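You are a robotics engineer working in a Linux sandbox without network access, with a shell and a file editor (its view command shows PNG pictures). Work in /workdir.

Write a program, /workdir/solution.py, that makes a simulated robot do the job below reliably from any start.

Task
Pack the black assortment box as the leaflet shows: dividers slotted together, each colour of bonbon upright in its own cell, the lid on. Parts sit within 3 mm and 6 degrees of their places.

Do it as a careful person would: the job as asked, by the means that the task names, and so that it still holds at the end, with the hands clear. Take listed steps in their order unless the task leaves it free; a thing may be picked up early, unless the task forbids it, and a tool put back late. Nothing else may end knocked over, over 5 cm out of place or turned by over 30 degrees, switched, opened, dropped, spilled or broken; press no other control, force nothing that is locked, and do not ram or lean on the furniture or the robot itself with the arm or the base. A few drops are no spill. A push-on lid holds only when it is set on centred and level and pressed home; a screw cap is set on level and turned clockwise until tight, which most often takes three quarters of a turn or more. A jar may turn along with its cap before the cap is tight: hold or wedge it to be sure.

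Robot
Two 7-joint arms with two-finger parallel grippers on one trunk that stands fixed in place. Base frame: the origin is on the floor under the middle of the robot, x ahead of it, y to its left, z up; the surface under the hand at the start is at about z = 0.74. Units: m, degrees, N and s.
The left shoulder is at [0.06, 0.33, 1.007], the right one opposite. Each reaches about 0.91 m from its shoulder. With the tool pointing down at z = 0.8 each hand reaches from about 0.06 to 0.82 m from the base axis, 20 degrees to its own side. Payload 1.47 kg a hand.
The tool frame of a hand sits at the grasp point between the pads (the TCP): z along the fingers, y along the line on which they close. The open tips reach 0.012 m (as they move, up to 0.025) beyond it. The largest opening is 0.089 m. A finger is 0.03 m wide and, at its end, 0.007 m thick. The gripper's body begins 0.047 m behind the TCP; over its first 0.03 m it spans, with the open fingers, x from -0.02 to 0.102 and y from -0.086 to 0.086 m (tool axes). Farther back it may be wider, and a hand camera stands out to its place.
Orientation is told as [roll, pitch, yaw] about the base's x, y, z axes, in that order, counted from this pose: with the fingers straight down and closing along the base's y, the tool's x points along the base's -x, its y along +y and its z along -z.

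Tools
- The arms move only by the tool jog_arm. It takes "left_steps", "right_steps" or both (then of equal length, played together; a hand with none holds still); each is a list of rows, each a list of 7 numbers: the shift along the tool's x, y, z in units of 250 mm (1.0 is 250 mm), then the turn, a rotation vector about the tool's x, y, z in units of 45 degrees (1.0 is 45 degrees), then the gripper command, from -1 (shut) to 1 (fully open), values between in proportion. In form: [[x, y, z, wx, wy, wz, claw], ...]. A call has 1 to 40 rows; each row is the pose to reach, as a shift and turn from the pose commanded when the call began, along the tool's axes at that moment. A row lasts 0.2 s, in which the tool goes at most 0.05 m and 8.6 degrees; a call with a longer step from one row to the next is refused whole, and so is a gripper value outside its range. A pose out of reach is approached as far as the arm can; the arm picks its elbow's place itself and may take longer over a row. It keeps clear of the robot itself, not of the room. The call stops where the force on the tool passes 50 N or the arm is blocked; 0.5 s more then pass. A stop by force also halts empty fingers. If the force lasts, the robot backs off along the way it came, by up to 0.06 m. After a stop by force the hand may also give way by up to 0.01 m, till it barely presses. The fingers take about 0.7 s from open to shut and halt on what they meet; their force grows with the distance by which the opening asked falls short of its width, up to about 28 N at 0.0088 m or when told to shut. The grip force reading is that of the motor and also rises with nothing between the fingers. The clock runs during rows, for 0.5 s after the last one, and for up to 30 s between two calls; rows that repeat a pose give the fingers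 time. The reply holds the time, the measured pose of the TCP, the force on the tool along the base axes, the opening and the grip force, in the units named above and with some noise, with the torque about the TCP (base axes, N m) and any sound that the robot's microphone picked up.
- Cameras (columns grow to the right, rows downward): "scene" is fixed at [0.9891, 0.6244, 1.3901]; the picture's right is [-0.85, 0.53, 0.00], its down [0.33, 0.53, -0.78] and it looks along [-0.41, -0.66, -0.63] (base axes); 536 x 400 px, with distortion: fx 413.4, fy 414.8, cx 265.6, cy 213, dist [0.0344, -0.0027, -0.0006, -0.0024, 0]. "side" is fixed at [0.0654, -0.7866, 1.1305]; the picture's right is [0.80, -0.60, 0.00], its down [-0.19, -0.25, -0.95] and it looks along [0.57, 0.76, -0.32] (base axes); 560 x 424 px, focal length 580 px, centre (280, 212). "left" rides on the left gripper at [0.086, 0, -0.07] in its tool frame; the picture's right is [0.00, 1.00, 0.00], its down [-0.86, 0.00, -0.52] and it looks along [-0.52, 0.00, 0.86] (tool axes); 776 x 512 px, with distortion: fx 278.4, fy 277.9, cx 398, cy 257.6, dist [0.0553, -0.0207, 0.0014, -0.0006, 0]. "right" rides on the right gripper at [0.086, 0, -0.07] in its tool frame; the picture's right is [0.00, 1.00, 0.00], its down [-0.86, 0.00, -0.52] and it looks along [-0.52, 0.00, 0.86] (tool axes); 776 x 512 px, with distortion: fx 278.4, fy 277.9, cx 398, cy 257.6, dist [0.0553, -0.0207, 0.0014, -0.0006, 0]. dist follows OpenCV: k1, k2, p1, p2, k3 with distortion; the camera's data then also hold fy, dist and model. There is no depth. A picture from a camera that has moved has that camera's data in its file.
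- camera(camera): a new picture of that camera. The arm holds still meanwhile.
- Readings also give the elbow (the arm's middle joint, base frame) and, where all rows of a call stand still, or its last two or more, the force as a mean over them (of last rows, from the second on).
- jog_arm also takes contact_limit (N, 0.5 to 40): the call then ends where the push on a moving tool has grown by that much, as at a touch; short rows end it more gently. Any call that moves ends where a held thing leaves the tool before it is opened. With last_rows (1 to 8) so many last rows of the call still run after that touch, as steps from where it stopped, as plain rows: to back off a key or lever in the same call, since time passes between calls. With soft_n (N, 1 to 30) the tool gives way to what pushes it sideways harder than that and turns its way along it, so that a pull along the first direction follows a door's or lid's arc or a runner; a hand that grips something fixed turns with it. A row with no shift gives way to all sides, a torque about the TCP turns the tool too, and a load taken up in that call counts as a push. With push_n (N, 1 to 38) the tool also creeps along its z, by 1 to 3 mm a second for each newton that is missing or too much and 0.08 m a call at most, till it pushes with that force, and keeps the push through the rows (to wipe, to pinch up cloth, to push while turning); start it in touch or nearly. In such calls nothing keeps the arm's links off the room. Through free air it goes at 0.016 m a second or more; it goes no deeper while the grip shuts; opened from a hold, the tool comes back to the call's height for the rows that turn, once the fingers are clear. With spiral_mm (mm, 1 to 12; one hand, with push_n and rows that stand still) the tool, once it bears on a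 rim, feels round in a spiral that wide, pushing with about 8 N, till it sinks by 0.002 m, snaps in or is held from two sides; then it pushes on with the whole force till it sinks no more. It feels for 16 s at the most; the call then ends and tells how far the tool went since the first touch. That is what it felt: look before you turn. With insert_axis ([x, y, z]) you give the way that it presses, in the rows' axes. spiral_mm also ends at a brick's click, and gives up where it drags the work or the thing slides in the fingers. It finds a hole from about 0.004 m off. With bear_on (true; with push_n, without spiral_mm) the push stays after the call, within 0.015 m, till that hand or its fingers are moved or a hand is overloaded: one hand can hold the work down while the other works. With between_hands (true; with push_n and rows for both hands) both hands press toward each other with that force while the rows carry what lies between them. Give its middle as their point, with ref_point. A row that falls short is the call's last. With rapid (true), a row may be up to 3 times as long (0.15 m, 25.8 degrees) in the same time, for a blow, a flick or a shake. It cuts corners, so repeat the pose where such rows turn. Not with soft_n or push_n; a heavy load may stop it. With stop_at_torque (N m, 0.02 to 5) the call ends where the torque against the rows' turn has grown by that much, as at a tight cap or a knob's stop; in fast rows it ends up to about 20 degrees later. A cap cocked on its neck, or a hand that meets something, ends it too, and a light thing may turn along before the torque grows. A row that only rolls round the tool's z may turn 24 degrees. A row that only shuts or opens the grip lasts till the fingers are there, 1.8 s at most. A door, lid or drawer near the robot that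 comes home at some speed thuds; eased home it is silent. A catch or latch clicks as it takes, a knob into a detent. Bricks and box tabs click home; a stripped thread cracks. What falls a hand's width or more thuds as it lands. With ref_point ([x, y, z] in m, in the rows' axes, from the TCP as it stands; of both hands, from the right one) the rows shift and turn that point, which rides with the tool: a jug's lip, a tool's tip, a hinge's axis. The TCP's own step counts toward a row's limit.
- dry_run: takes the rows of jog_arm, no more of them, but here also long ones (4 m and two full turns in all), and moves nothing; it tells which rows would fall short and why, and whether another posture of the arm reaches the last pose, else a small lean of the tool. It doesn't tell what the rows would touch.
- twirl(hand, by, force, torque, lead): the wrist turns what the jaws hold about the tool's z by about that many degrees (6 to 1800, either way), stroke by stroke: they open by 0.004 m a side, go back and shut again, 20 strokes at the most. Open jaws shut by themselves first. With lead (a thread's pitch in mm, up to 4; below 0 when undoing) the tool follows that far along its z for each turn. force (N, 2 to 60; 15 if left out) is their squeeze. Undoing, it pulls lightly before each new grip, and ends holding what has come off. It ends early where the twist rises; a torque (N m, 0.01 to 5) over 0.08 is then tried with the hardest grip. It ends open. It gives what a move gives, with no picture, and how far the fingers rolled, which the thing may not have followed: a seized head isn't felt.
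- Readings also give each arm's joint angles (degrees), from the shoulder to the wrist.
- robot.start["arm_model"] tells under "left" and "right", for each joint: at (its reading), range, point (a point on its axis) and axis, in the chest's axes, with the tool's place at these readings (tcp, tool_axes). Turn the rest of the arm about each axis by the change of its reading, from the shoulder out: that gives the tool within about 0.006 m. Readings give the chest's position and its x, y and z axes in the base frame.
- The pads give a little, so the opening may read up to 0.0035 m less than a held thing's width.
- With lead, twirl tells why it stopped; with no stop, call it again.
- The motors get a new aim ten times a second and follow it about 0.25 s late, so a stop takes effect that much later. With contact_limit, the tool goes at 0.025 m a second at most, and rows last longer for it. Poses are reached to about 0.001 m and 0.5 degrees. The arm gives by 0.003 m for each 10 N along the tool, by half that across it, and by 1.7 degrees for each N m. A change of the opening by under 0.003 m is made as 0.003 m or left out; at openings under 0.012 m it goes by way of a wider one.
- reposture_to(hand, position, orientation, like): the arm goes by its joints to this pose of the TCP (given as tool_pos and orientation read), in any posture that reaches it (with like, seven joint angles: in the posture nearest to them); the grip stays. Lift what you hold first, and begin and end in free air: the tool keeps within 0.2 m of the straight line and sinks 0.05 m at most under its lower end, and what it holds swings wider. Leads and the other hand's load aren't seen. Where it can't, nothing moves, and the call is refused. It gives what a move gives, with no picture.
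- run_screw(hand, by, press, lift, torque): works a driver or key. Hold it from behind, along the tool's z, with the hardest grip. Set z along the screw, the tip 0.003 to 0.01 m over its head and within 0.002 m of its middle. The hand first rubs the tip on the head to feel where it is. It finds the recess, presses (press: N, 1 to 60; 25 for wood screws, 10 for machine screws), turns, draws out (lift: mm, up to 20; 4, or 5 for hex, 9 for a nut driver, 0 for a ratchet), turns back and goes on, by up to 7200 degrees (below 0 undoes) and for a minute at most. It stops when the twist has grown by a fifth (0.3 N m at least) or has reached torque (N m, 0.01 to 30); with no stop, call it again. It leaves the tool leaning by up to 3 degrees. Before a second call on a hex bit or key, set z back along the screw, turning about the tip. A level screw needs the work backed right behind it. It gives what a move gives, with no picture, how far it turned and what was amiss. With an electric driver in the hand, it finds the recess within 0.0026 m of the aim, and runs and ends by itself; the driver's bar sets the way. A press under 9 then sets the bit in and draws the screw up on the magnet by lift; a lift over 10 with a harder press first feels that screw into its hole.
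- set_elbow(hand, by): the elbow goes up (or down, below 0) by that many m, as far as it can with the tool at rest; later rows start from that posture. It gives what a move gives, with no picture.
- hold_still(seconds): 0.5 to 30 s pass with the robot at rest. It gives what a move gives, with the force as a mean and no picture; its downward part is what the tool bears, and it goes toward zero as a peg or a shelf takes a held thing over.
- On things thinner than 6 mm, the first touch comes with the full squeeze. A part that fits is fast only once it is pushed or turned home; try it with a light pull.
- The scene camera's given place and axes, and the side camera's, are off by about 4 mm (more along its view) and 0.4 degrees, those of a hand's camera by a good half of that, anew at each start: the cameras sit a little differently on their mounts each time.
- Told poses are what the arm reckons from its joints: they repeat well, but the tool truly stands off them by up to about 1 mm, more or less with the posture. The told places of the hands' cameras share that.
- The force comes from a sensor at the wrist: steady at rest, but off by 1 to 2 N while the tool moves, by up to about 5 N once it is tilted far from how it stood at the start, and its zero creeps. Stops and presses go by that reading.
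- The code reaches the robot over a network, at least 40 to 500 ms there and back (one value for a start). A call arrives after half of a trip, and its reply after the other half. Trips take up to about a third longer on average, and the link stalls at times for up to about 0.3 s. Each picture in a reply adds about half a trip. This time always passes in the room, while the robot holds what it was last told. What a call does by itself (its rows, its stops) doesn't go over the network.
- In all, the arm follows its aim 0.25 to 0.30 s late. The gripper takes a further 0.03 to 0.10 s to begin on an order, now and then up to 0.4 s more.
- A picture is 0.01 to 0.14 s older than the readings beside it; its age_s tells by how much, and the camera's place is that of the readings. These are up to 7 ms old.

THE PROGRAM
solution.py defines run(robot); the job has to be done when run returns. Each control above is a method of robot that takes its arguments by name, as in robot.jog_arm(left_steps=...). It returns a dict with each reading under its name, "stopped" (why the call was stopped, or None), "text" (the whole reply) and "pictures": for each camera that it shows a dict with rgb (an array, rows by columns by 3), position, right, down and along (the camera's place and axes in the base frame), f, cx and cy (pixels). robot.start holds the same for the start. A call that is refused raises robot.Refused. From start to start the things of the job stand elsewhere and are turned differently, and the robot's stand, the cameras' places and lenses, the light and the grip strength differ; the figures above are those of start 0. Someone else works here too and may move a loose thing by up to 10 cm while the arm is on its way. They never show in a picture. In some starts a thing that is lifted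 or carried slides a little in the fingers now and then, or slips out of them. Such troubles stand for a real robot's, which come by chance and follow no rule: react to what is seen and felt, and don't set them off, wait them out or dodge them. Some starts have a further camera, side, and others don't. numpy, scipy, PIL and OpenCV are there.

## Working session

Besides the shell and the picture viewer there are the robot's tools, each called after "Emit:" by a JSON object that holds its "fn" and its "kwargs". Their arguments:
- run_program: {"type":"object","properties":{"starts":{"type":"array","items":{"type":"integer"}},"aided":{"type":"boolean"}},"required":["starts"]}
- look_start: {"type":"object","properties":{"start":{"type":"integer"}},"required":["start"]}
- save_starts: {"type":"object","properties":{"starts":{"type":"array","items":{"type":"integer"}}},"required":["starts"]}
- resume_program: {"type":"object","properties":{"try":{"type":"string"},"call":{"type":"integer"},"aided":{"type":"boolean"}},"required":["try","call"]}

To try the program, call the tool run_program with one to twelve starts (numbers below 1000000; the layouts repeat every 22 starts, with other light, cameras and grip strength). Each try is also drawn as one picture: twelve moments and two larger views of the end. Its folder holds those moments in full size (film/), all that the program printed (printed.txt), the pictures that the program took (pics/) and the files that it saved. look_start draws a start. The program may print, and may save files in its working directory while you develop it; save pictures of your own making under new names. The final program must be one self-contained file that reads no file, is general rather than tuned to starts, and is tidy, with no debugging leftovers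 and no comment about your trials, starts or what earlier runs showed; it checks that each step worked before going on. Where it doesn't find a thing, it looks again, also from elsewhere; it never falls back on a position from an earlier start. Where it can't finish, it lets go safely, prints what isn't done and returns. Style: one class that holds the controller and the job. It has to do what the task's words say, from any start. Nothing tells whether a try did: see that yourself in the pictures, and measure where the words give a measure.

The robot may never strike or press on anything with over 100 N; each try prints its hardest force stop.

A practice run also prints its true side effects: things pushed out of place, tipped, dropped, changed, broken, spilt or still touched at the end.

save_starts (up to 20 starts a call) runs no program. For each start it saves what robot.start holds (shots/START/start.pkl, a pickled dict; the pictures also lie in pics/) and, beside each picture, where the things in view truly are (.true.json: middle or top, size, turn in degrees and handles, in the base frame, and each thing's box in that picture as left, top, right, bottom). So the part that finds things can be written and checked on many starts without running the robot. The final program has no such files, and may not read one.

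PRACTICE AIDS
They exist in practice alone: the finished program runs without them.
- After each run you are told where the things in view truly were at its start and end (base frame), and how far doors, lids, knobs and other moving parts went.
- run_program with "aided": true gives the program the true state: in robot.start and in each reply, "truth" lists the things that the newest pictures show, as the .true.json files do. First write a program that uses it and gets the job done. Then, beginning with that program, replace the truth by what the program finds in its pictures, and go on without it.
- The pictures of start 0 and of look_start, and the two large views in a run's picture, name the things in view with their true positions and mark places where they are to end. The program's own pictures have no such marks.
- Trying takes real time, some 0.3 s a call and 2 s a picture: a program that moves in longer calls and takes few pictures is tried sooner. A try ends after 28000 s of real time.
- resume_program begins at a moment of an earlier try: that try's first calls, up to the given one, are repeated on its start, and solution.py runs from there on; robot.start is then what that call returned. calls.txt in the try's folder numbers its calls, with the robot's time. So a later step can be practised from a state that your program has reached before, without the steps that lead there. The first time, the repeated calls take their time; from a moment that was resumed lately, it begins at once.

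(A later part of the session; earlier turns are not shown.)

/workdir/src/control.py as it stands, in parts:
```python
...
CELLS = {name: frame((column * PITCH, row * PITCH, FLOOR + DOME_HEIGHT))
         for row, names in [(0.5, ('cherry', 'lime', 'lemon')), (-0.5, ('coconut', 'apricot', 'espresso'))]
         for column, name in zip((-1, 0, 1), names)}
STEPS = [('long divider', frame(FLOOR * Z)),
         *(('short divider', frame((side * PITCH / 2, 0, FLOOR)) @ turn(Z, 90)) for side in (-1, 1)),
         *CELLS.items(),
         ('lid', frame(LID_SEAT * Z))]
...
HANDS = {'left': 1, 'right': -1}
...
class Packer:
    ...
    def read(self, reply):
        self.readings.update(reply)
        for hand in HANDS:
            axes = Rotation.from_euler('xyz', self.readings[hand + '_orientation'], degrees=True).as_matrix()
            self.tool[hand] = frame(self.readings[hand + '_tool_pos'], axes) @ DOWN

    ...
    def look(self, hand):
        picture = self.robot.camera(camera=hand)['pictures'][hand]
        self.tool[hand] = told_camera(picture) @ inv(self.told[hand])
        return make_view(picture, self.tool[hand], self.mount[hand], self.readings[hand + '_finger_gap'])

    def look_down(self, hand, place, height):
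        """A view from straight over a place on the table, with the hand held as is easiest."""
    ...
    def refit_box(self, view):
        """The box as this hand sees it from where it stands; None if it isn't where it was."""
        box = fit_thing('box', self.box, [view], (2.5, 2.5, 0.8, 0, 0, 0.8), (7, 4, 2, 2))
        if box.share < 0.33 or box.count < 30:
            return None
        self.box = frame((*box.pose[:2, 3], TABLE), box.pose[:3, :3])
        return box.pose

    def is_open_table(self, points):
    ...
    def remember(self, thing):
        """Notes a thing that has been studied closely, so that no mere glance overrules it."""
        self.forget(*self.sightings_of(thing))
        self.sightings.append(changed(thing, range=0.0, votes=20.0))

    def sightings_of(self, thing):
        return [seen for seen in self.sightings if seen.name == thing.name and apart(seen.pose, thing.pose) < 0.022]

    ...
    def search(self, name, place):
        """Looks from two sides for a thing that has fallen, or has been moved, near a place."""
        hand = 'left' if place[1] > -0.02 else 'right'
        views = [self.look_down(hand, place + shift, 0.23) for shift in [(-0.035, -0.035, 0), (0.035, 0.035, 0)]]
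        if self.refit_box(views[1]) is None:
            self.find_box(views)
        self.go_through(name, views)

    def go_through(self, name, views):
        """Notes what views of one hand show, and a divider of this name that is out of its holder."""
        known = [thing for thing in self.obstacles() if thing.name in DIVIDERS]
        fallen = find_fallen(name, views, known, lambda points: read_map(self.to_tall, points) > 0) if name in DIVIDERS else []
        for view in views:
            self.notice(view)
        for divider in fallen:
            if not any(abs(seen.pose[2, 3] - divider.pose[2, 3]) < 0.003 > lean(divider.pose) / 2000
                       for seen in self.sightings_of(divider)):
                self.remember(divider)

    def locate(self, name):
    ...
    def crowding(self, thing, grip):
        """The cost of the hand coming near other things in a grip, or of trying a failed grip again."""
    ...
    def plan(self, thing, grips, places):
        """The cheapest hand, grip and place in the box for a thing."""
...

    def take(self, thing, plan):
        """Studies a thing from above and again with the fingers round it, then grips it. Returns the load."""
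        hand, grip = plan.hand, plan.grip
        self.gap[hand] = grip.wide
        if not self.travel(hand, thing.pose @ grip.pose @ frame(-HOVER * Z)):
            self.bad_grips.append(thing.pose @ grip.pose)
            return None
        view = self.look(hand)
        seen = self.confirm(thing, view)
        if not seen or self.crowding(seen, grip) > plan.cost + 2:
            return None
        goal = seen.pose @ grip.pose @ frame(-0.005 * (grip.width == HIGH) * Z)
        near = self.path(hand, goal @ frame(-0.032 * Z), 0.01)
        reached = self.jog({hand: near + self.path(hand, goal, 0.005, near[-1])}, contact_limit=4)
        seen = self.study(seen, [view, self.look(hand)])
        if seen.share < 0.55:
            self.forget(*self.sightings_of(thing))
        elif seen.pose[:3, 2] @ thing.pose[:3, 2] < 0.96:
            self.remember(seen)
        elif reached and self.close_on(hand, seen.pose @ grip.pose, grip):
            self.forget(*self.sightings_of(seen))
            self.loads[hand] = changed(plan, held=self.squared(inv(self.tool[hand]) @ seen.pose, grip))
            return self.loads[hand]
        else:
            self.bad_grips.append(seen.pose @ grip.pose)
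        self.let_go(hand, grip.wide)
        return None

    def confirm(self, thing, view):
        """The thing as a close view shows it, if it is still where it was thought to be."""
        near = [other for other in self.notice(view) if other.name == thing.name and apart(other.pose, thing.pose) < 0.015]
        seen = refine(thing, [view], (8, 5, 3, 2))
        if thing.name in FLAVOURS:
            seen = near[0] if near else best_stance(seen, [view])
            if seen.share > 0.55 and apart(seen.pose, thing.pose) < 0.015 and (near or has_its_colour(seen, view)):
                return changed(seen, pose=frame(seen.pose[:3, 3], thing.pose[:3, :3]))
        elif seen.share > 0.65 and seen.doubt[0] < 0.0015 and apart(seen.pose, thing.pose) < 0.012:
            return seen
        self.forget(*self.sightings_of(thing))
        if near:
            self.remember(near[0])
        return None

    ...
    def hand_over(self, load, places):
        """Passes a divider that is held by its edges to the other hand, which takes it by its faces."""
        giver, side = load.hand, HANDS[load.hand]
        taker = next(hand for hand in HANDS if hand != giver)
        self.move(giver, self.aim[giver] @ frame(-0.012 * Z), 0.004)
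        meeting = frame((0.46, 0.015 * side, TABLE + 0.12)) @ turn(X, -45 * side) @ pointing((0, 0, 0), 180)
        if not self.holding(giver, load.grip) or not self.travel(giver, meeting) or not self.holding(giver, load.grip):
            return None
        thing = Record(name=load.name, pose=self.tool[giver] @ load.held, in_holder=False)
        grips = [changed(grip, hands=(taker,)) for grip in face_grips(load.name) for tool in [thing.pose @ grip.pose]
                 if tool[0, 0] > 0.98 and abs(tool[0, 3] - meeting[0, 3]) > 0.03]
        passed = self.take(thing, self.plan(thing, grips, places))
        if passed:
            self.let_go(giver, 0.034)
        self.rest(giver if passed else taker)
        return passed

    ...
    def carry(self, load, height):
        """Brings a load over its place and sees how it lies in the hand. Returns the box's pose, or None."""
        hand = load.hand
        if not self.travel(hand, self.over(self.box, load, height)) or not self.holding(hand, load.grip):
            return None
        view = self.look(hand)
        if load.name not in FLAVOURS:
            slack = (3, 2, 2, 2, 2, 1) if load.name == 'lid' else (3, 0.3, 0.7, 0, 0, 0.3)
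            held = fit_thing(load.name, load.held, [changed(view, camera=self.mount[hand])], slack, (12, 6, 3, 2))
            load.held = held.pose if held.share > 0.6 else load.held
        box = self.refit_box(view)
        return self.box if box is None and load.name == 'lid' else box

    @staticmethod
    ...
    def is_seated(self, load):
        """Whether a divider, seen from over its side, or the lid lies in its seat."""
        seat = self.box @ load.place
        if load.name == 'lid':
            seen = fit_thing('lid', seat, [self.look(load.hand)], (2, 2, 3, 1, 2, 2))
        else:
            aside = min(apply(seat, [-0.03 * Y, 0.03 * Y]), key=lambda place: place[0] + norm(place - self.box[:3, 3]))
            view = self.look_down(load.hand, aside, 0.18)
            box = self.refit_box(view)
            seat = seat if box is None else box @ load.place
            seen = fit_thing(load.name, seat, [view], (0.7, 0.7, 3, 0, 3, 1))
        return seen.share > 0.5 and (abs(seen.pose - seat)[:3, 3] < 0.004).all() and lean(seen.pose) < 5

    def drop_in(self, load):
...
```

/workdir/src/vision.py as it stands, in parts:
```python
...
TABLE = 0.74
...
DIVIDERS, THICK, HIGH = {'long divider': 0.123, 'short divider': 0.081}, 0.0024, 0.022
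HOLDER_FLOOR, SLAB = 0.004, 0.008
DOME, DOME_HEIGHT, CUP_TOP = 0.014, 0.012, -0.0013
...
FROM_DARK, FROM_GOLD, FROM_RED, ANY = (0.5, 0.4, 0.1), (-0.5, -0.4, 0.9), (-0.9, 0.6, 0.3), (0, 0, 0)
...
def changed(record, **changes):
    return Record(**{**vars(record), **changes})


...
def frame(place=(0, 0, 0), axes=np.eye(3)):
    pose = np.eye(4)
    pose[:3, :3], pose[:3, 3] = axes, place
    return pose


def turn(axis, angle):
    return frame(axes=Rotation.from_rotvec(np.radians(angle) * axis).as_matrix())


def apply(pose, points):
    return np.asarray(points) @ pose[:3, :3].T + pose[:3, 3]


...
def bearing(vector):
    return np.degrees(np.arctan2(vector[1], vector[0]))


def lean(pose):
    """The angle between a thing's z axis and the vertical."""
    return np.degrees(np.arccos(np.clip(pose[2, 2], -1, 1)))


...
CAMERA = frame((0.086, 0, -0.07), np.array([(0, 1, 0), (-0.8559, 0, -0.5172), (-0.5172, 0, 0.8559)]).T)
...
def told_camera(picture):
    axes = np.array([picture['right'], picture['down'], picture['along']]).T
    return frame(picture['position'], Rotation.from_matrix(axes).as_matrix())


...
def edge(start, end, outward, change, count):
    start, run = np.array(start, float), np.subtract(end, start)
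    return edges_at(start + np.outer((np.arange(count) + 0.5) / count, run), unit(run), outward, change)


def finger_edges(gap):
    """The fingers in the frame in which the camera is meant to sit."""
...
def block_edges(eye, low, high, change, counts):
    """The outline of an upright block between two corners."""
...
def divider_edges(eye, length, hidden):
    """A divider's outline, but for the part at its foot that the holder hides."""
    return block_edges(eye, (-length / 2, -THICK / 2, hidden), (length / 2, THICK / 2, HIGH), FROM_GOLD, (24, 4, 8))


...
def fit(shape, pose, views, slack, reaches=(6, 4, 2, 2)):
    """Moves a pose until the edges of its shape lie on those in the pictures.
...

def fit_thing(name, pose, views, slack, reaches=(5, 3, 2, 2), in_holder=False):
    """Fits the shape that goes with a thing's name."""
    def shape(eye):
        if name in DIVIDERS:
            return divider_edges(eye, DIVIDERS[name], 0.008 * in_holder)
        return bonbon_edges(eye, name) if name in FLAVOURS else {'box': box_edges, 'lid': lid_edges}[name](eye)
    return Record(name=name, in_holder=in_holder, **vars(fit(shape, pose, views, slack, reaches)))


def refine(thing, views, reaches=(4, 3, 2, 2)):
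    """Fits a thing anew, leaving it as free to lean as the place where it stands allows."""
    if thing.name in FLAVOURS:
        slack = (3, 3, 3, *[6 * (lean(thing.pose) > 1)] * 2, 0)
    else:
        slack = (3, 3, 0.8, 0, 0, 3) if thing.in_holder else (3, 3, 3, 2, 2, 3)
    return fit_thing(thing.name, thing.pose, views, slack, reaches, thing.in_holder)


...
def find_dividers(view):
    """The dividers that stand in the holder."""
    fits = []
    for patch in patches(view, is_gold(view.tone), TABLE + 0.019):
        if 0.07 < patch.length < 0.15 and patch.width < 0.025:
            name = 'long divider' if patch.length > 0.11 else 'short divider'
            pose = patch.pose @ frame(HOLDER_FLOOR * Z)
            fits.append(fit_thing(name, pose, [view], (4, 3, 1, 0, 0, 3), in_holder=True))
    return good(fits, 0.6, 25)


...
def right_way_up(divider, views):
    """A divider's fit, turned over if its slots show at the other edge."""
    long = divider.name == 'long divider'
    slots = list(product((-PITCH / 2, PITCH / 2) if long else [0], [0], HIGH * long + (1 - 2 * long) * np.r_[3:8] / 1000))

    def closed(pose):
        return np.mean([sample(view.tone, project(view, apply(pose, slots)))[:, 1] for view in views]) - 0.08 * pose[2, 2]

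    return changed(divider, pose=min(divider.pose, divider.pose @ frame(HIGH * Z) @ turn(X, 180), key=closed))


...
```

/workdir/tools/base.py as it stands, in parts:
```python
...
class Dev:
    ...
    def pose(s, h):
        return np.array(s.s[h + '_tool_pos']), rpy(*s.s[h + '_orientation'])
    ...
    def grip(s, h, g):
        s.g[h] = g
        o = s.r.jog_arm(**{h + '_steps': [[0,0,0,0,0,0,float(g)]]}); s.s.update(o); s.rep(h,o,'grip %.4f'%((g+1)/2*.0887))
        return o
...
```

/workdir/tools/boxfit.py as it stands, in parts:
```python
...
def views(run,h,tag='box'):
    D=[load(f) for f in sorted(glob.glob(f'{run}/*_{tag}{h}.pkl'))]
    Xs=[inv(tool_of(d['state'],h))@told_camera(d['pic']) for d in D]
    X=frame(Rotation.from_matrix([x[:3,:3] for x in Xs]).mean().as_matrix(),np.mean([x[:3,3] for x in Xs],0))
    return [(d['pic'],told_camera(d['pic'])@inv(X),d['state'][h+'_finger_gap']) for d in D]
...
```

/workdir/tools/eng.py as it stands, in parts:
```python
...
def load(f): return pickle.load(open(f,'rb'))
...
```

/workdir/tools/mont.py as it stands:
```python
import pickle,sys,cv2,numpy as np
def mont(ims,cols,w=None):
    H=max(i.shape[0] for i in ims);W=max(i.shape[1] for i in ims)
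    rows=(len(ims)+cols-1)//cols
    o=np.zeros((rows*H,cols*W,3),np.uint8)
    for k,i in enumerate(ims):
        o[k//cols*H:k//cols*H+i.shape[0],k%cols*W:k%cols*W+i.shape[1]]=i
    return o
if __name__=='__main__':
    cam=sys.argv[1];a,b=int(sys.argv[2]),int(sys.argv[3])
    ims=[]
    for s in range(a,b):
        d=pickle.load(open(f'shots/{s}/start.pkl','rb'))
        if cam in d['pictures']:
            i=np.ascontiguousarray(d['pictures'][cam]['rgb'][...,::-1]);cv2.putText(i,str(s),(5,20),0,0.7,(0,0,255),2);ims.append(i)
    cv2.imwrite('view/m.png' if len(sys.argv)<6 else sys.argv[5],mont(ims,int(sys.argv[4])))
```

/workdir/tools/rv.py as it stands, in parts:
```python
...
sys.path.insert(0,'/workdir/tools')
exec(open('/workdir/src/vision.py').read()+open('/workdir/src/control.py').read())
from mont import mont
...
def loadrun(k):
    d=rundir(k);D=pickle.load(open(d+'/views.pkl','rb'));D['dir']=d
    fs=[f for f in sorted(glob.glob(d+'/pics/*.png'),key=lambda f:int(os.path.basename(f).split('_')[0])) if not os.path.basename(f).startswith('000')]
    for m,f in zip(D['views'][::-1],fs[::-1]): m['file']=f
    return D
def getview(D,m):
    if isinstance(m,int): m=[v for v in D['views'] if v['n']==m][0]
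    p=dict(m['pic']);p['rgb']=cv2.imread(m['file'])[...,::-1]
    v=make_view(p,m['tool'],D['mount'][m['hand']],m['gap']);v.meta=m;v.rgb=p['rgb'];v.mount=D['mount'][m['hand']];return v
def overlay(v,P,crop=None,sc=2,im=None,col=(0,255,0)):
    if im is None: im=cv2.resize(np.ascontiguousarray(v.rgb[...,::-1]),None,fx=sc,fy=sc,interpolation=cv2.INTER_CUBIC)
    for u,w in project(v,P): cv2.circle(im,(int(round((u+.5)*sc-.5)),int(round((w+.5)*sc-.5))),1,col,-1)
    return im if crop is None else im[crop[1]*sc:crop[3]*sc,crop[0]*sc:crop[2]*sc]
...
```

View /workdir/view/a.png

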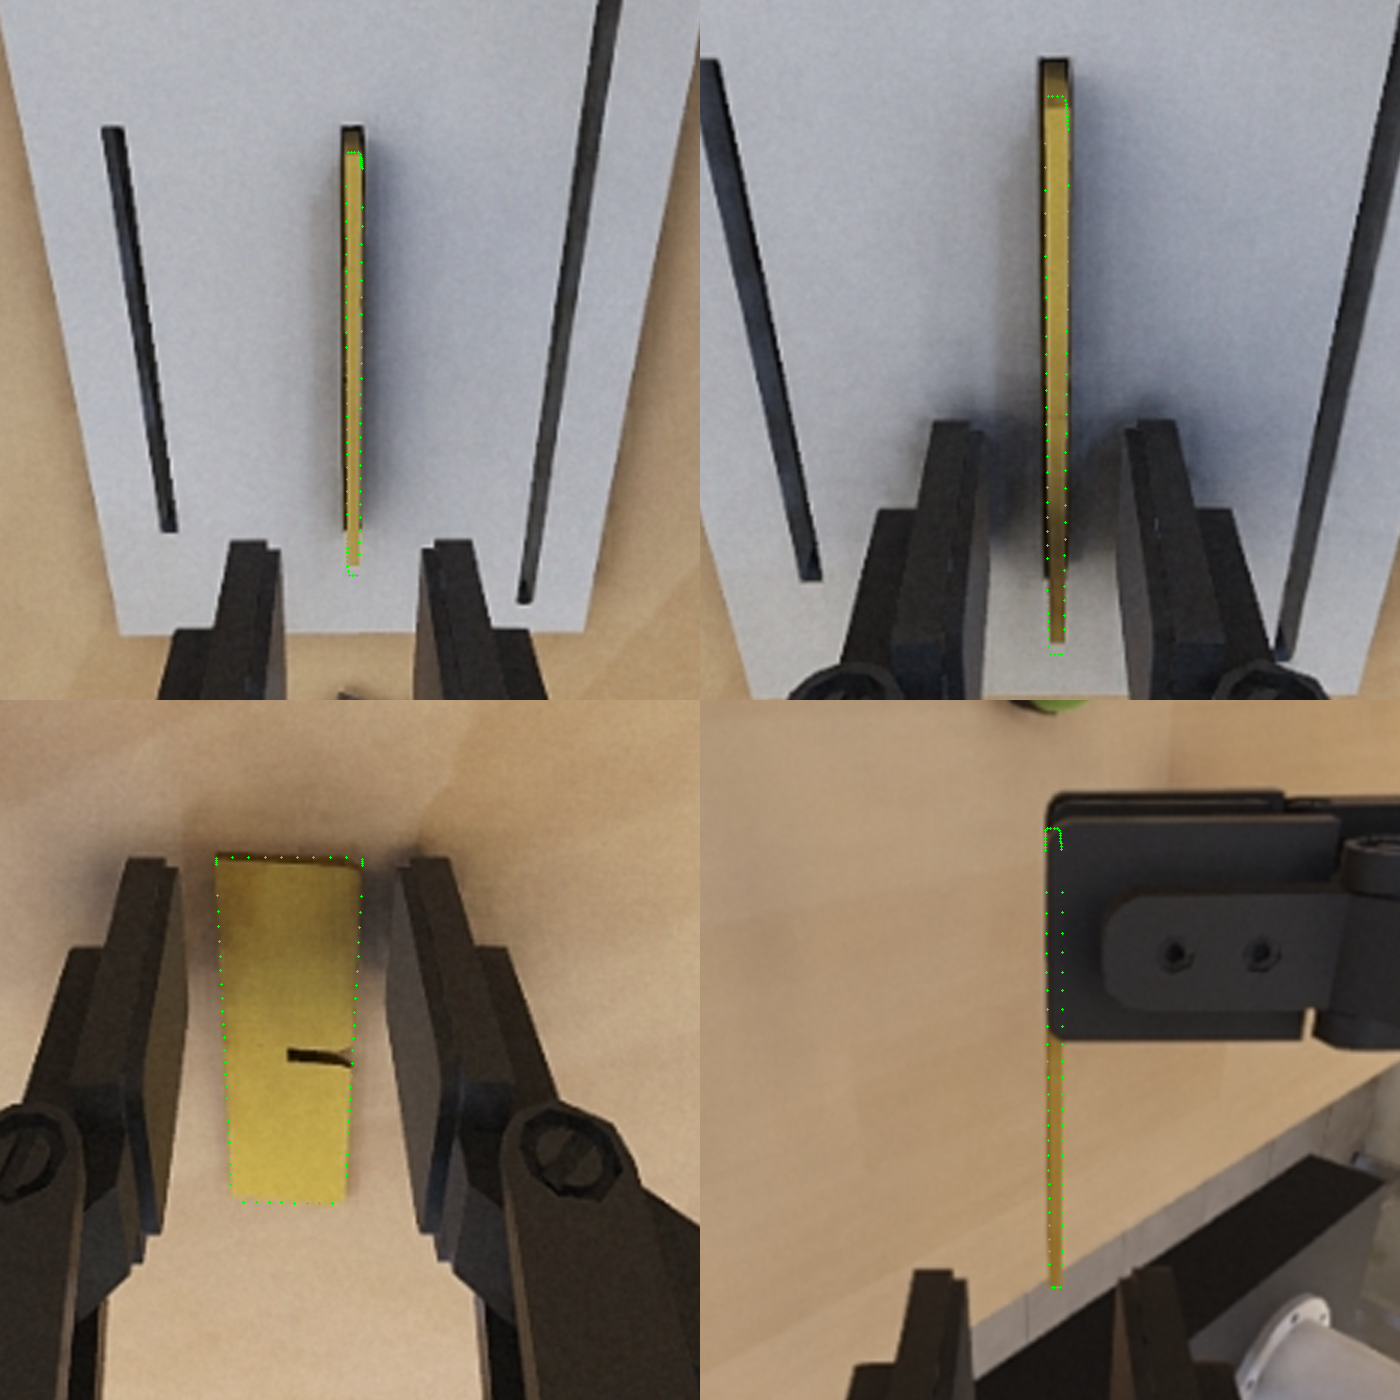

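```bash
cd /workdir && cat > /tmp/ed.py <<'E'
s='';p=None
def op(f):
    global s,p
    if p: open(p,'w').write(s)
    p=f
    if f: s=open(f).read()
def rep(a,b,n=1):
    global s
    assert s.count(a)==n,(a,s.count(a)); s=s.replace(a,b)
E
cp /tmp/ed.py tools/ed.py; python - <<'E'
exec(open('tools/ed.py').read())
op('src/vision.py')
rep('''    """A divider's outline, but for the part at its foot that the holder hides."""
    return block_edges(eye, (-length / 2, -THICK / 2, hidden), (length / 2, THICK / 2, HIGH), FROM_GOLD, (24, 4, 8))
''','''    """A divider's outline; of one that stands with its foot hidden, also the ends of its bright top."""
    corner = np.array((length / 2, THICK / 2, HIGH))
    parts = [block_edges(eye, corner * (-1, -1, hidden / HIGH), corner, FROM_GOLD, (24, 4, 8 * (hidden < HIGH)))]
    if hidden:
        parts.append(block_edges(eye, corner * (-1, -1, 1), corner, FROM_GOLD, (0, 6, 0)))
    return np.concatenate(parts)
''')
rep("reaches=(5, 3, 2, 2), in_holder=False):","reaches=(5, 3, 2, 2), hidden=0.0):")
rep("divider_edges(eye, DIVIDERS[name], 0.008 * in_holder)","divider_edges(eye, DIVIDERS[name], hidden)")
rep("Record(name=name, in_holder=in_holder,","Record(name=name, hidden=hidden,")
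rep("if thing.in_holder else","if thing.hidden else")
rep("reaches, thing.in_holder)","reaches, thing.hidden)")
rep("in_holder=True))","hidden=HOLDER_DEPTH))")
rep("HOLDER_FLOOR, SLAB = 0.004, 0.008","HOLDER_FLOOR, HOLDER_DEPTH, SLAB = 0.004, 0.008, 0.008")
rep('''    """A divider's fit, turned over if its slots show at the other edge."""
''','''    """A divider's fit, turned over if its slots show at the other edge, and levelled if it lies nearly flat."""
''')
rep('''    return changed(divider, pose=min(divider.pose, divider.pose @ frame(HIGH * Z) @ turn(X, 180), key=closed))
''','''    def rolled(angle):
        return divider.pose @ frame(HIGH / 2 * Z) @ turn(X, angle) @ frame(-HIGH / 2 * Z)

    roll = (bearing(divider.pose[2, 1:3]) + 90) % 180 - 90
    roll = roll if abs(roll) < 15 else 0.0
    return changed(divider, pose=min(rolled(roll), rolled(roll + 180), key=closed))
''')
op('src/control.py')
rep("in_holder=False","hidden=0.0")
rep('''        """Whether a divider, seen from over its side, or the lid lies in its seat."""
        seat = self.box @ load.place
        if load.name == 'lid':
            seen = fit_thing('lid', seat, [self.look(load.hand)], (2, 2, 3, 1, 2, 2))
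        else:
            aside = min(apply(seat, [-0.03 * Y, 0.03 * Y]), key=lambda place: place[0] + norm(place - self.box[:3, 3]))
            view = self.look_down(load.hand, aside, 0.18)
            box = self.refit_box(view)
            seat = seat if box is None else box @ load.place
            seen = fit_thing(load.name, seat, [view], (0.7, 0.7, 3, 0, 3, 1))
        return seen.share > 0.5 and (abs(seen.pose - seat)[:3, 3] < 0.004).all() and lean(seen.pose) < 5
''','''        """Whether the top of a divider or of the lid is where it belongs, seen from one side or else the other."""
        for aside in sorted(apply(self.box @ load.place, [-0.03 * Y, 0.03 * Y]), key=norm):
            view = self.look_down(load.hand, aside, 0.2)
            if load.name == 'lid':
                seat, slack = self.box @ load.place, (2, 2, 3, 1, 2, 2)
            else:
                seat, slack = self.refit_box(view).pose @ load.place, (0.7, 0.7, 3, 0, 3, 1)
            seen = fit_thing(load.name, seat, [view], slack, hidden=HIGH)
            if seen.share > 0.55 and abs(seen.pose - seat)[:3, 3].max() < 0.004 and lean(seen.pose) < 5:
                return True
        return False
''')
rep('''        """The box as this hand sees it from where it stands; None if it isn't where it was."""
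        box = fit_thing('box', self.box, [view], (2.5, 2.5, 0.8, 0, 0, 0.8), (7, 4, 2, 2))
        if box.share < 0.33 or box.count < 30:
            return None
        self.box = frame((*box.pose[:2, 3], TABLE), box.pose[:3, :3])
        return box.pose
''','''        """The box as this hand sees it from where it stands, or else as it was last seen."""
        box = fit_thing('box', self.box, [view], (2.5, 2.5, 0.8, 0, 0, 0.8), (7, 4, 2, 2))
        if box.share < 0.33 or box.count < 30:
            return Record(pose=self.box, seen=False)
        if box.count >= 100:
            self.box = frame((*box.pose[:2, 3], TABLE), box.pose[:3, :3])
        return Record(pose=box.pose, seen=True)
''')
rep('''        if self.refit_box(views[1]) is None:
''','''        if not self.refit_box(views[1]).seen:
''')
rep('''        return self.box if box is None and load.name == 'lid' else box
''','''        return box.pose if box.seen or load.name == 'lid' else None
''')
rep('''            box = self.refit_box(view)
            seats = [(self.box if box is None else box) @ CELLS[name] for name in names]
''','''            seats = self.refit_box(view).pose @ [CELLS[name] for name in names]
''')
rep("def take(self, thing, plan):","def take(self, thing, plan, in_sight=1.0):")
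rep("seen = self.confirm(thing, view)","seen = self.confirm(thing, view, in_sight)")
rep("if seen.share < 0.55:","if seen.share < 0.55 * in_sight:")
rep("def confirm(self, thing, view):","def confirm(self, thing, view, in_sight):")
rep("elif seen.share > 0.65 and","elif seen.share > 0.65 * in_sight and")
rep("self.take(thing, self.plan(thing, grips, places))","self.take(thing, self.plan(thing, grips, places), in_sight=0.55)")
rep('''        if not seen or self.crowding(seen, grip) > plan.cost + 2:
            return None
''','''        if not seen:
            return None
        if self.crowding(seen, grip) > self.crowding(thing, grip) + 2:
            self.remember(seen)
            return None
''')
rep('''        else:
            self.bad_grips.append(seen.pose @ grip.pose)
''','''        else:
            self.remember(seen)
            self.bad_grips.append(seen.pose @ grip.pose)
''')
rep('''            if not any(abs(seen.pose[2, 3] - divider.pose[2, 3]) < 0.003 > lean(divider.pose) / 2000
                       for seen in self.sightings_of(divider)):
                self.remember(divider)
''','''            heights = [seen.pose[2, 3] - divider.pose[2, 3] for seen in self.sightings_of(divider) if seen.hidden]
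            if lean(divider.pose) > 10 or not any(abs(height) < 0.003 for height in heights):
                self.remember(divider)
''')
op(None)
E
cat > /tmp/c.py <<'E'
exec(open('/workdir/tools/rv.py').read())
# seat check on stored views + holder fits
for r in ('015_start3','015_start13','015_start20','015_start21','015_start15'):
    D=loadrun(r)
    for m in [m for m in D['views'] if 'is_seated' in m['who']][:4]:
        v=getview(D,m); box=fit_thing('box',m['box'],[v],(2.5,2.5,.8,0,0,.8),(7,4,2,2)).pose
        out=[]
        for name,seat in STEPS[:3]:
            S=box@seat; f=fit_thing(name,S,[v],(.7,.7,3,0,3,1),hidden=HIGH)
            out.append(f'{f.share:.2f} {((f.pose-S)[:3,3]*1e3).round(1)} {lean(f.pose):.1f}')
        # a seat 16 mm too low mimics a divider on the rim
        S=frame(-.016*Z)@box@STEPS[0][1]; f=fit_thing('long divider',S,[v],(.7,.7,3,0,3,1),hidden=HIGH)
        print(r,m['n'],' | '.join(out),'|| rim',f'{f.share:.2f} {((f.pose-S)[:3,3]*1e3).round(1)}')
for r in ('015_start3','015_start13','015_start20','015_start21','015_start15','014_start37','014_start24','014_start11'):
    D=loadrun(r);V=D['views'];out=[]
    for a,b in zip(V,V[1:]):
        if a['who']=='take' and b['who']=='take' and b['n']==a['n']+2 and 0.018<b['gap']<0.022:
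            t=min([t for t in b['truth'] if ' divider' in t['name']],key=lambda t:norm(t['centre']-b['tool'][:3,3]))
            if abs(t['centre'][2]-.755)>.0005: continue
            vs=[getview(D,a),getview(D,b)];T=frame(np.array(t['centre'])-.011*Z)@turn(Z,t['yaw']);o=[]
            for dx in (-.004,0,.004):
                th=Record(name=t['name'],pose=T@frame((dx,.001,0)),hidden=.008)
                f=refine(refine(th,vs[:1],(8,5,3,2)),vs);o.append(f'{(inv(T)@f.pose)[0,3]*1e3:.1f}')
            out.append(' '.join(o)+f' {f.share:.2f}')
    print(r,' | '.join(out))
E
python /tmp/c.py
```

```text
015_start3 24 0.94 [ 0.1 -0.5 -1. ] 0.4 | 0.19 [0.1 0.4 0.9] 0.3 | 0.16 [ 0.1 -0.4  0.8] 0.1 || rim 0.49 [-1.4  1.4  5.2]
015_start3 46 0.97 [-0.1 -0.2 -0.6] 0.2 | 1.00 [-0.1 -0.5 -0.6] 0.5 | 0.00 [-0.1  0.   0. ] 0.0 || rim 0.68 [-0.  -0.   2.1]
015_start3 68 0.94 [-0.1 -0.4 -1. ] 0.0 | 1.00 [-0.1 -0.5 -0.9] 0.6 | 1.00 [-0.3 -0.4 -0.8] 1.0 || rim 0.66 [-0.1  0.   2.5]
015_start3 106 0.94 [-0.2 -0.1 -0.7] 0.2 | 0.93 [-0.2 -0.3 -0.6] 1.0 | 1.00 [-0.  -0.4 -0.4] 0.1 || rim 0.66 [-0.2  0.   2.4]
015_start13 24 0.94 [ 0.3 -0.5 -0.9] 0.7 | 0.18 [0.1 0.1 0.2] 0.4 | 0.15 [ 0.1 -0.2  0.4] 0.5 || rim 0.35 [-0.   0.  -0.1]
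015_start13 48 0.97 [ 0.2  0.1 -0.6] 0.0 | 1.00 [ 0.2 -0.1 -0.7] 1.1 | 0.07 [ 0.6 -0.  -2.5] 2.5 || rim 0.68 [ 0.2 -0.   2.4]
015_start13 67 0.94 [ 0.2  0.3 -0.5] 0.9 | 0.99 [ 0.2  0.  -0.6] 0.9 | 1.00 [ 0.3  0.5 -0.4] 0.5 || rim 0.65 [0.  0.  2.1]
015_start20 25 0.94 [-0.3 -0.4 -0.8] 0.2 | 0.19 [0.1 0.4 0.8] 0.2 | 0.16 [ 0.1 -0.4  0.8] 0.0 || rim 0.44 [-1.3  1.3  4.9]
015_start20 44 0.94 [-0.1 -0.2 -0.7] 0.2 | 0.18 [0.1 0.3 0.7] 0.0 | 0.18 [ 0.1 -0.4  0.7] 0.4 || rim 0.35 [-0.3 -0.  -0.9]
015_start20 58 0.97 [-0.  -0.4 -0.7] 0.3 | 0.99 [ 0.2 -0.3 -0.7] 0.8 | 0.07 [ 0.5  0.  -2.1] 2.3 || rim 0.68 [-0.   0.   2.3]
015_start20 76 0.94 [-0.1 -0.4 -0.6] 0.3 | 1.00 [ 0.3 -0.2 -0.7] 1.1 | 1.00 [-0.2 -0.2 -0.2] 0.9 || rim 0.65 [-0.   0.   2.3]
015_start21 24 0.94 [ 0.2 -0.3 -0.9] 0.3 | 0.19 [0.2 0.4 0.8] 0.6 | 0.18 [ 0.1 -0.4  0.9] 0.2 || rim 0.34 [-0.1  0.  -0.4]
015_start21 42 0.97 [ 0.1  0.4 -0.8] 0.2 | 1.00 [ 0.   0.3 -0.9] 0.8 | 0.04 [ 0.6 -0.  -2.4] 2.6 || rim 0.71 [ 0.1 -0.   2.6]
015_start15 24 0.94 [-0.  -0.2 -0.7] 0.0 | 0.18 [0.2 0.3 0.5] 0.6 | 0.13 [ 0.2 -0.4  0.9] 0.5 || rim 0.22 [0.7 0.1 2.6]
015_start15 47 0.97 [-0.1 -0.  -0.6] 0.3 | 1.00 [-0.2  0.1 -1. ] 0.8 | 0.00 [-0. -0. -0.] 0.0 || rim 0.68 [-0.1 -0.   2.3]
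015_start15 62 0.94 [ 0.1  0.  -0.6] 0.4 | 1.00 [-0.1  0.2 -0.8] 0.7 | 1.00 [ 0.3 -0.2 -0.5] 0.8 || rim 0.66 [0.1 0.  2.5]
015_start15 95 0.94 [-0.   0.1 -0.6] 0.3 | 1.00 [ 0.1 -0.1 -0.4] 0.3 | 1.00 [-0.   0.3 -0.6] 0.1 || rim 0.65 [0.1 0.  2.6]
015_start3 -0.3 -0.3 -0.2 0.90 | 0.4 0.4 0.4 0.91 | -0.2 -0.2 -0.2 0.91
015_start13 -0.2 -0.2 -0.2 0.94 | -0.3 -0.3 -0.3 0.57 | -0.1 -0.1 -0.2 0.96 | -0.0 -0.0 -0.0 0.89
015_start20 1.6 1.6 4.0 0.80 | 1.0 1.0 3.7 0.75 | 0.4 0.4 0.4 0.90
015_start21 2.5 2.5 2.5 0.95 | -0.8 2.2 2.2 0.92 | 1.3 1.3 1.3 0.94
015_start15 -0.2 -0.2 -0.2 0.93 | 0.2 0.3 0.3 0.89 | 0.5 0.4 0.5 0.95
014_start37 0.4 0.4 0.4 0.94 | 0.1 0.2 0.2 0.93 | 0.5 0.4 0.5 0.93
014_start24 0.3 0.3 0.4 0.94 | -0.3 -0.3 -0.3 0.94 | 0.8 0.8 0.8 0.95
014_start11 -0.5 -0.5 2.0 0.75 | -1.0 -1.0 -1.0 0.94 | -0.6 -0.6 -0.6 0.95
```

```bash
cd /workdir && sed -i 's/if seen.share > 0.55 and abs(seen.pose - seat)/if seen.share > 0.65 and abs(seen.pose - seat)/' src/control.py; grep -E 'FIT|PLAN|HELD' runs/015_start21/log.txt | head -22 | cut -c1-170; cat > /tmp/c.py <<'E'
exec(open('/workdir/tools/rv.py').read())
import json
D=loadrun('015_start21')
ims=[]
for h in HANDS:
  for m in [m for m in D['views'] if m['hand']==h][:3:2]:
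    v=getview(D,m); e=finger_edges(v.gap)
    P=apply(v.tool@CAMERA,e[:,0])
    im=overlay(v,P,sc=3)
    ims.append(np.hstack([im[3*330:3*470,3*260:3*360],im[3*330:3*470,3*440:3*540]]))
    T=inv(v.tool)@told_camera(m['pic']); print(h,((inv(CAMERA)@T)[:3,3]*1e3).round(1),Rotation.from_matrix((inv(CAMERA)@T)[:3,:3]).as_rotvec(degrees=True).round(2), m['pic']['f'],m['pic']['cx'],m['pic']['cy'],m['gap'])
    f=fit(lambda eye:e,frame(),[changed(v,camera=frame(),clear=np.ones_like(v.clear))],(3,3,3,.23,.23,.23),(14,8,4,2,2)); print((inv(f.pose)[:3,3]*1e3).round(1),f.share)
cv2.imwrite('view/a.png',mont(ims,2))
E
python /tmp/c.py
```

```text
   PLAN long divider [585 161 743] lean 0 left yaw 116 tilt 6 cost 1.86 crowd 1.94 room 0.170 twist -48 spare 0.192
   FIT confirm long divider [585.6 161.2 742.7] y115.9 l0.0 d[0.6 0.6 -0.7][0.0 0.0 -0.1] 1.00/72 TRUE [585 163 755] y-64 t0
   FIT study long divider [585.6 160.7 743.0] y115.9 l0.0 d[0.0 -0.6 0.4][-0.0 -0.0 -0.1] 0.97/140 TRUE [585 163 755] y-64 t0
   HELD long divider true-thought(tool) [-2.6 0.4 -1.2] tilt 0 vs 0
   FIT carry long divider [-2.0 0.1 36.2] y179.9 l174.0 d[-1.6 0.1 0.2][0.0 0.0 0.1] 0.96/47 
   FIT refit_box box [653.4 -41.9 739.1] y-90.3 l0.0 d[-0.9 -0.1 -0.9][-0.0 -0.0 -0.2] 0.92/119 TRUE [653 -40 751] y-90 t0
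   FIT refit_box box [654.4 -43.4 740.1] y-90.4 l0.0 d[1.0 -1.5 0.1][-0.0 -0.0 -0.1] 1.00/142 TRUE [654 -41 751] y-90 t0
   FIT is_seated long divider [654.8 -43.7 745.4] y89.5 l0.3 d[0.3 -0.4 -0.9][0.0 0.3 -0.1] 0.54/39 TRUE [654 -41 757] y-90 t0
   PLAN short divider [513 126 742] lean 0 left yaw 116 tilt 0 cost 1.60 crowd 1.90 room 0.247 twist -41 spare 0.242
   FIT confirm short divider [514.2 125.2 743.4] y115.9 l0.0 d[0.8 -0.6 1.1][-0.0 -0.0 -0.1] 1.00/72 TRUE [513 127 755] y-64 t0
   FIT study short divider [514.1 125.1 743.5] y115.9 l0.0 d[-0.1 -0.2 0.1][-0.0 -0.0 0.0] 0.99/142 TRUE [513 127 755] y-64 t0
   HELD short divider true-thought(tool) [-1.4 -1.3 -1.5] tilt 0 vs 0
   FIT carry short divider [17.4 0.0 35.4] y180.0 l180.0 d[-2.0 0.0 0.6][-0.0 0.0 0.0] 0.96/43 
   FIT refit_box box [654.5 -42.1 739.4] y-90.5 l0.0 d[0.0 1.3 -0.6][0.0 -0.0 -0.1] 0.94/150 TRUE [654 -41 751] y-90 t0
   HELD short divider true-thought(tool) [0.5 -0.6 -1.7] tilt 0 vs 0
   FIT carry short divider [17.3 0.1 35.4] y180.0 l180.0 d[-0.0 0.0 0.0][-0.0 0.0 0.0] 0.89/40 
   FIT refit_box box [654.2 -42.0 739.2] y-90.5 l0.0 d[-0.3 0.1 -0.8][0.0 -0.0 0.1] 0.96/152 TRUE [654 -41 751] y-90 t0
   FIT refit_box box [654.7 -43.1 739.9] y-90.3 l0.0 d[0.5 -1.1 -0.1][0.0 -0.0 0.1] 1.00/172 TRUE [654 -41 751] y-90 t0
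   FIT is_seated short divider [654.9 -21.6 745.1] y179.2 l0.4 d[0.1 0.5 -1.0][0.0 -0.4 -0.5] 0.65/47 TRUE [654 -20 757] y-1 t0
   PLAN short divider [550 143 743] lean 0 right yaw -64 tilt -0 cost 1.78 crowd 1.99 room 0.194 twist 73 spare 0.049
   FIT confirm short divider [550.8 141.3 743.1] y116.0 l0.0 d[0.9 -1.9 0.1][0.0 -0.0 0.4] 0.93/67 TRUE [549 145 755] y-64 t0
   FIT study short divider [550.9 141.4 743.3] y116.0 l0.0 d[0.1 0.1 0.2][0.0 -0.0 -0.0] 0.88/126 TRUE [549 145 755] y-64 t0
left [-1.4  0.9 -0.8] [-0.08 -0.01  0.  ] 278.4 398.0 257.6 0.0888
[-0.3 -0.8  4.3] 0.8240740740740741
left [-1.4  0.9 -0.8] [-0.08 -0.01  0.  ] 278.4 398.0 257.6 0.0888
[-0.3 -0.8  4.3] 1.0
right [-0.4  1.6  0.5] [-0.12 -0.11 -0.01] 278.4 398.0 257.6 0.0888
[-0.9 -0.3 -1.5] 0.8611111111111112
right [-0.4  1.6  0.5] [-0.12 -0.11 -0.01] 278.4 398.0 257.6 0.0888
[-0.9 -0.3 -1.5] 0.9814814814814815
```

View /workdir/view/a.png

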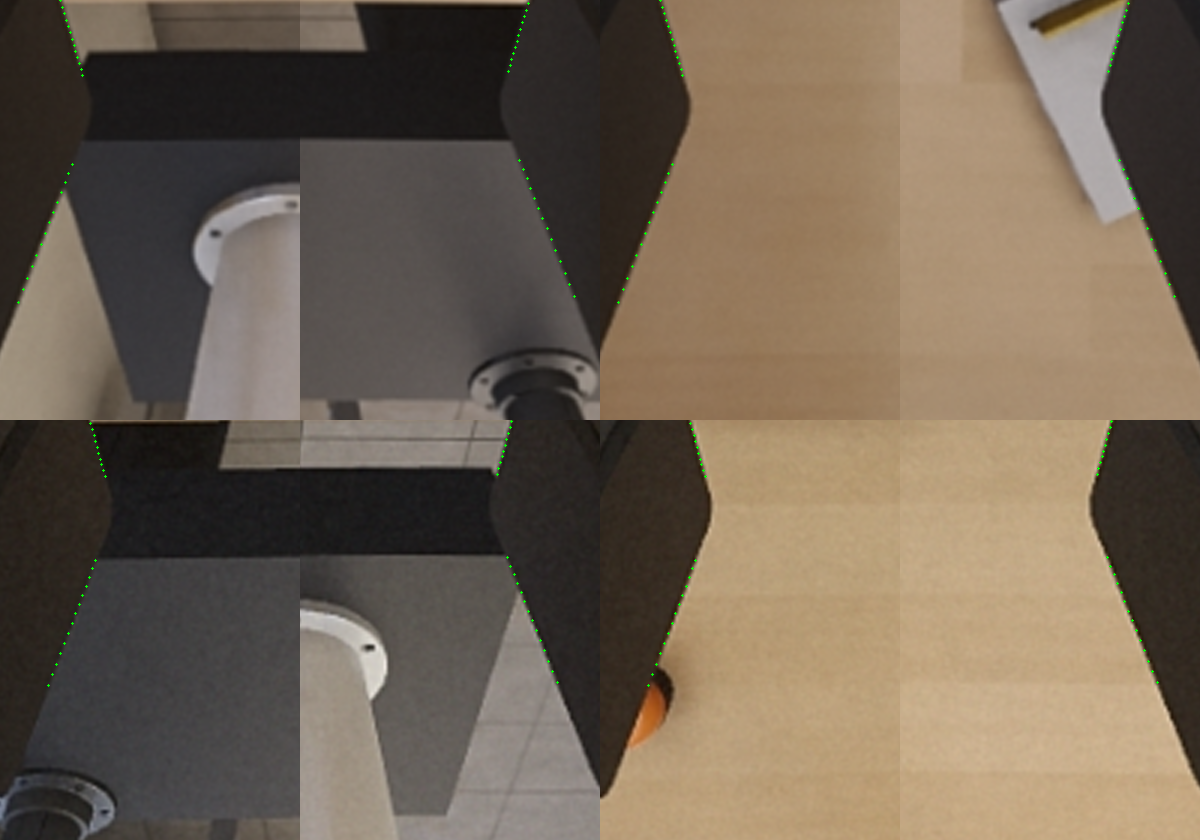

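```bash
cd /workdir && grep -hE 'FIT carry (long|short)|HELD (long|short)' runs/014_*/log.txt runs/015_start{13,20}/log.txt | cut -c1-130 | paste - - | sed 's/true-thought(tool)//; s/tilt.*FIT carry [a-z]* divider//' | head -24; cat > /tmp/c.py <<'E'
exec(open('/workdir/tools/rv.py').read())
D=loadrun('014_start11')
ims=[]
for m,(name,P) in zip([m for m in D['views'] if m['who']=='slide_home/carry'][0:4:2],[('long divider',frame((.0008,0,.0358))@turn(Z,180)@turn(X,180)),('short divider',frame((.0195,0,.036))@turn(Z,180)@turn(X,180))]):
    v=getview(D,m); L=DIVIDERS[name]
    pts=np.array([(s*L/2,y,z) for s in (-1,1) for y in (-.003,.003) for z in (0,HIGH)])
    im=overlay(v,apply(v.tool@P,pts),sc=4)
    ims.append(im[0:4*380,4*350:4*450])
cv2.imwrite('view/a.png',mont(ims,2))
E
python /tmp/c.py
```

```text
   HELD long divider  [0.2 0.7 -0.5]  [-0.6 -0.1 36.7] y179.9 l179.9 d[-1.4 -0.1 0.9][0.0 0.0 0.1] 0.98/45 
   HELD long divider  [3.7 0.5 0.6]  [2.9 -0.1 34.1] y179.8 l179.9 d[2.6 -0.1 -1.0][-0.0 -0.0 0.2] 0.93/43 
   HELD short divider  [-0.4 1.4 -0.3]  [18.7 -0.1 36.2] y179.8 l179.9 d[-1.3 -0.1 1.0][0.0 0.0 0.2] 0.98/45 
   HELD short divider  [-2.1 0.9 0.0]  [18.6 -0.1 35.1] y179.8 l179.9 d[-1.7 -0.1 0.0][0.0 0.0 0.2] 0.91/41 
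   HELD long divider  [-1.0 0.6 0.5]  [-1.6 0.2 36.1] y179.9 l180.0 d[-1.8 0.2 0.7][0.0 0.0 0.1] 1.00/35 
   HELD long divider  [2.8 0.2 -0.4]  [1.7 0.1 34.5] y179.8 l179.8 d[2.1 0.1 -1.0][0.0 -0.0 0.2] 1.00/35 
   HELD long divider  [1.3 0.1 -0.6]  [-1.0 0.2 35.9] y179.8 l173.7 d[0.1 0.2 -0.4][0.0 -0.0 0.2] 1.00/37 
   HELD short divider  [-1.6 0.2 0.0]  [18.2 0.1 35.0] y179.9 l180.0 d[-1.4 0.1 0.1][0.0 0.0 0.1] 0.90/36 
   HELD short divider  [-1.8 0.1 0.3]  [18.0 0.1 35.0] y179.9 l179.8 d[-1.8 0.1 0.1][0.0 -0.0 0.1] 0.90/36 
   HELD short divider  [-0.2 0.3 -0.2]  [17.9 0.1 35.2] y179.9 l179.8 d[-0.0 0.0 0.2][0.0 -0.0 0.0] 0.90/37 
   HELD long divider  [-2.6 -0.5 -1.0]  [-2.4 -0.0 35.8] y0.0 l179.8 d[-2.6 -0.0 0.8][-0.0 -0.0 -0.0] 0.97/39 
   HELD short divider  [-1.1 -0.1 -0.6]  [16.9 0.0 35.5] y-0.0 l179.9 d[-2.1 0.0 -0.0][0.0 -0.0 0.0] 0.89/39 
   HELD short divider  [-0.9 -0.5 -0.9]  [17.6 -0.0 34.7] y-179.9 l179.9 d[-1.9 -0.0 -0.1][0.0 0.0 -0.1] 0.89/39 
   HELD short divider  [1.1 -0.3 -1.1]  [17.6 -0.0 34.8] y-179.9 l179.9 d[0.0 -0.0 0.0][-0.0 0.0 0.0] 0.89/39 
   HELD long divider  [0.3 0.1 -0.2]  [-2.1 -0.0 36.6] y-179.9 l173.9 d[-0.6 -0.0 0.3][-0.0 0.0 -0.1] 0.96/47 
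   HELD short divider  [-1.5 0.3 -0.0]  [18.3 -0.0 36.1] y-180.0 l180.0 d[-1.7 -0.0 0.2][0.0 0.0 -0.0] 0.91/40 
   HELD short divider  [-0.9 -0.3 -0.6]  [17.9 -0.1 35.8] y-179.9 l179.8 d[-1.8 -0.1 0.5][0.0 0.0 -0.1] 0.96/43 
   HELD short divider  [0.9 0.4 -1.1]  [17.8 -0.0 35.9] y-179.9 l179.8 d[-0.1 0.0 0.2][-0.0 0.0 -0.0] 0.96/43 
   HELD long divider  [0.7 1.1 -0.3]  [-0.7 0.3 35.2] y179.6 l179.9 d[-0.2 0.3 -0.0][0.0 -0.0 0.4] 0.97/35 
   HELD short divider  [-1.0 0.5 0.5]  [18.3 0.1 35.7] y179.7 l179.9 d[-1.2 0.1 0.3][0.0 -0.0 0.3] 0.97/38 
   HELD short divider  [0.7 0.4 -0.5]  [18.3 0.2 35.9] y179.7 l179.9 d[-0.0 0.0 0.2][0.0 -0.0 0.1] 0.95/37 
   HELD short divider  [-1.0 -0.1 1.0]  [17.6 0.1 35.5] y179.8 l179.7 d[-1.3 0.1 0.2][0.0 -0.0 0.2] 0.95/37 
   HELD short divider  [0.1 0.3 0.3]  [17.5 0.1 35.7] y179.7 l179.7 d[-0.1 0.1 0.2][0.0 -0.0 0.1] 0.95/36 
   HELD long divider  [-1.6 -0.1 0.5]  [-2.6 0.1 35.5] y179.9 l179.9 d[-2.2 0.1 1.0][-0.0 0.0 0.1] 1.00/38 
```

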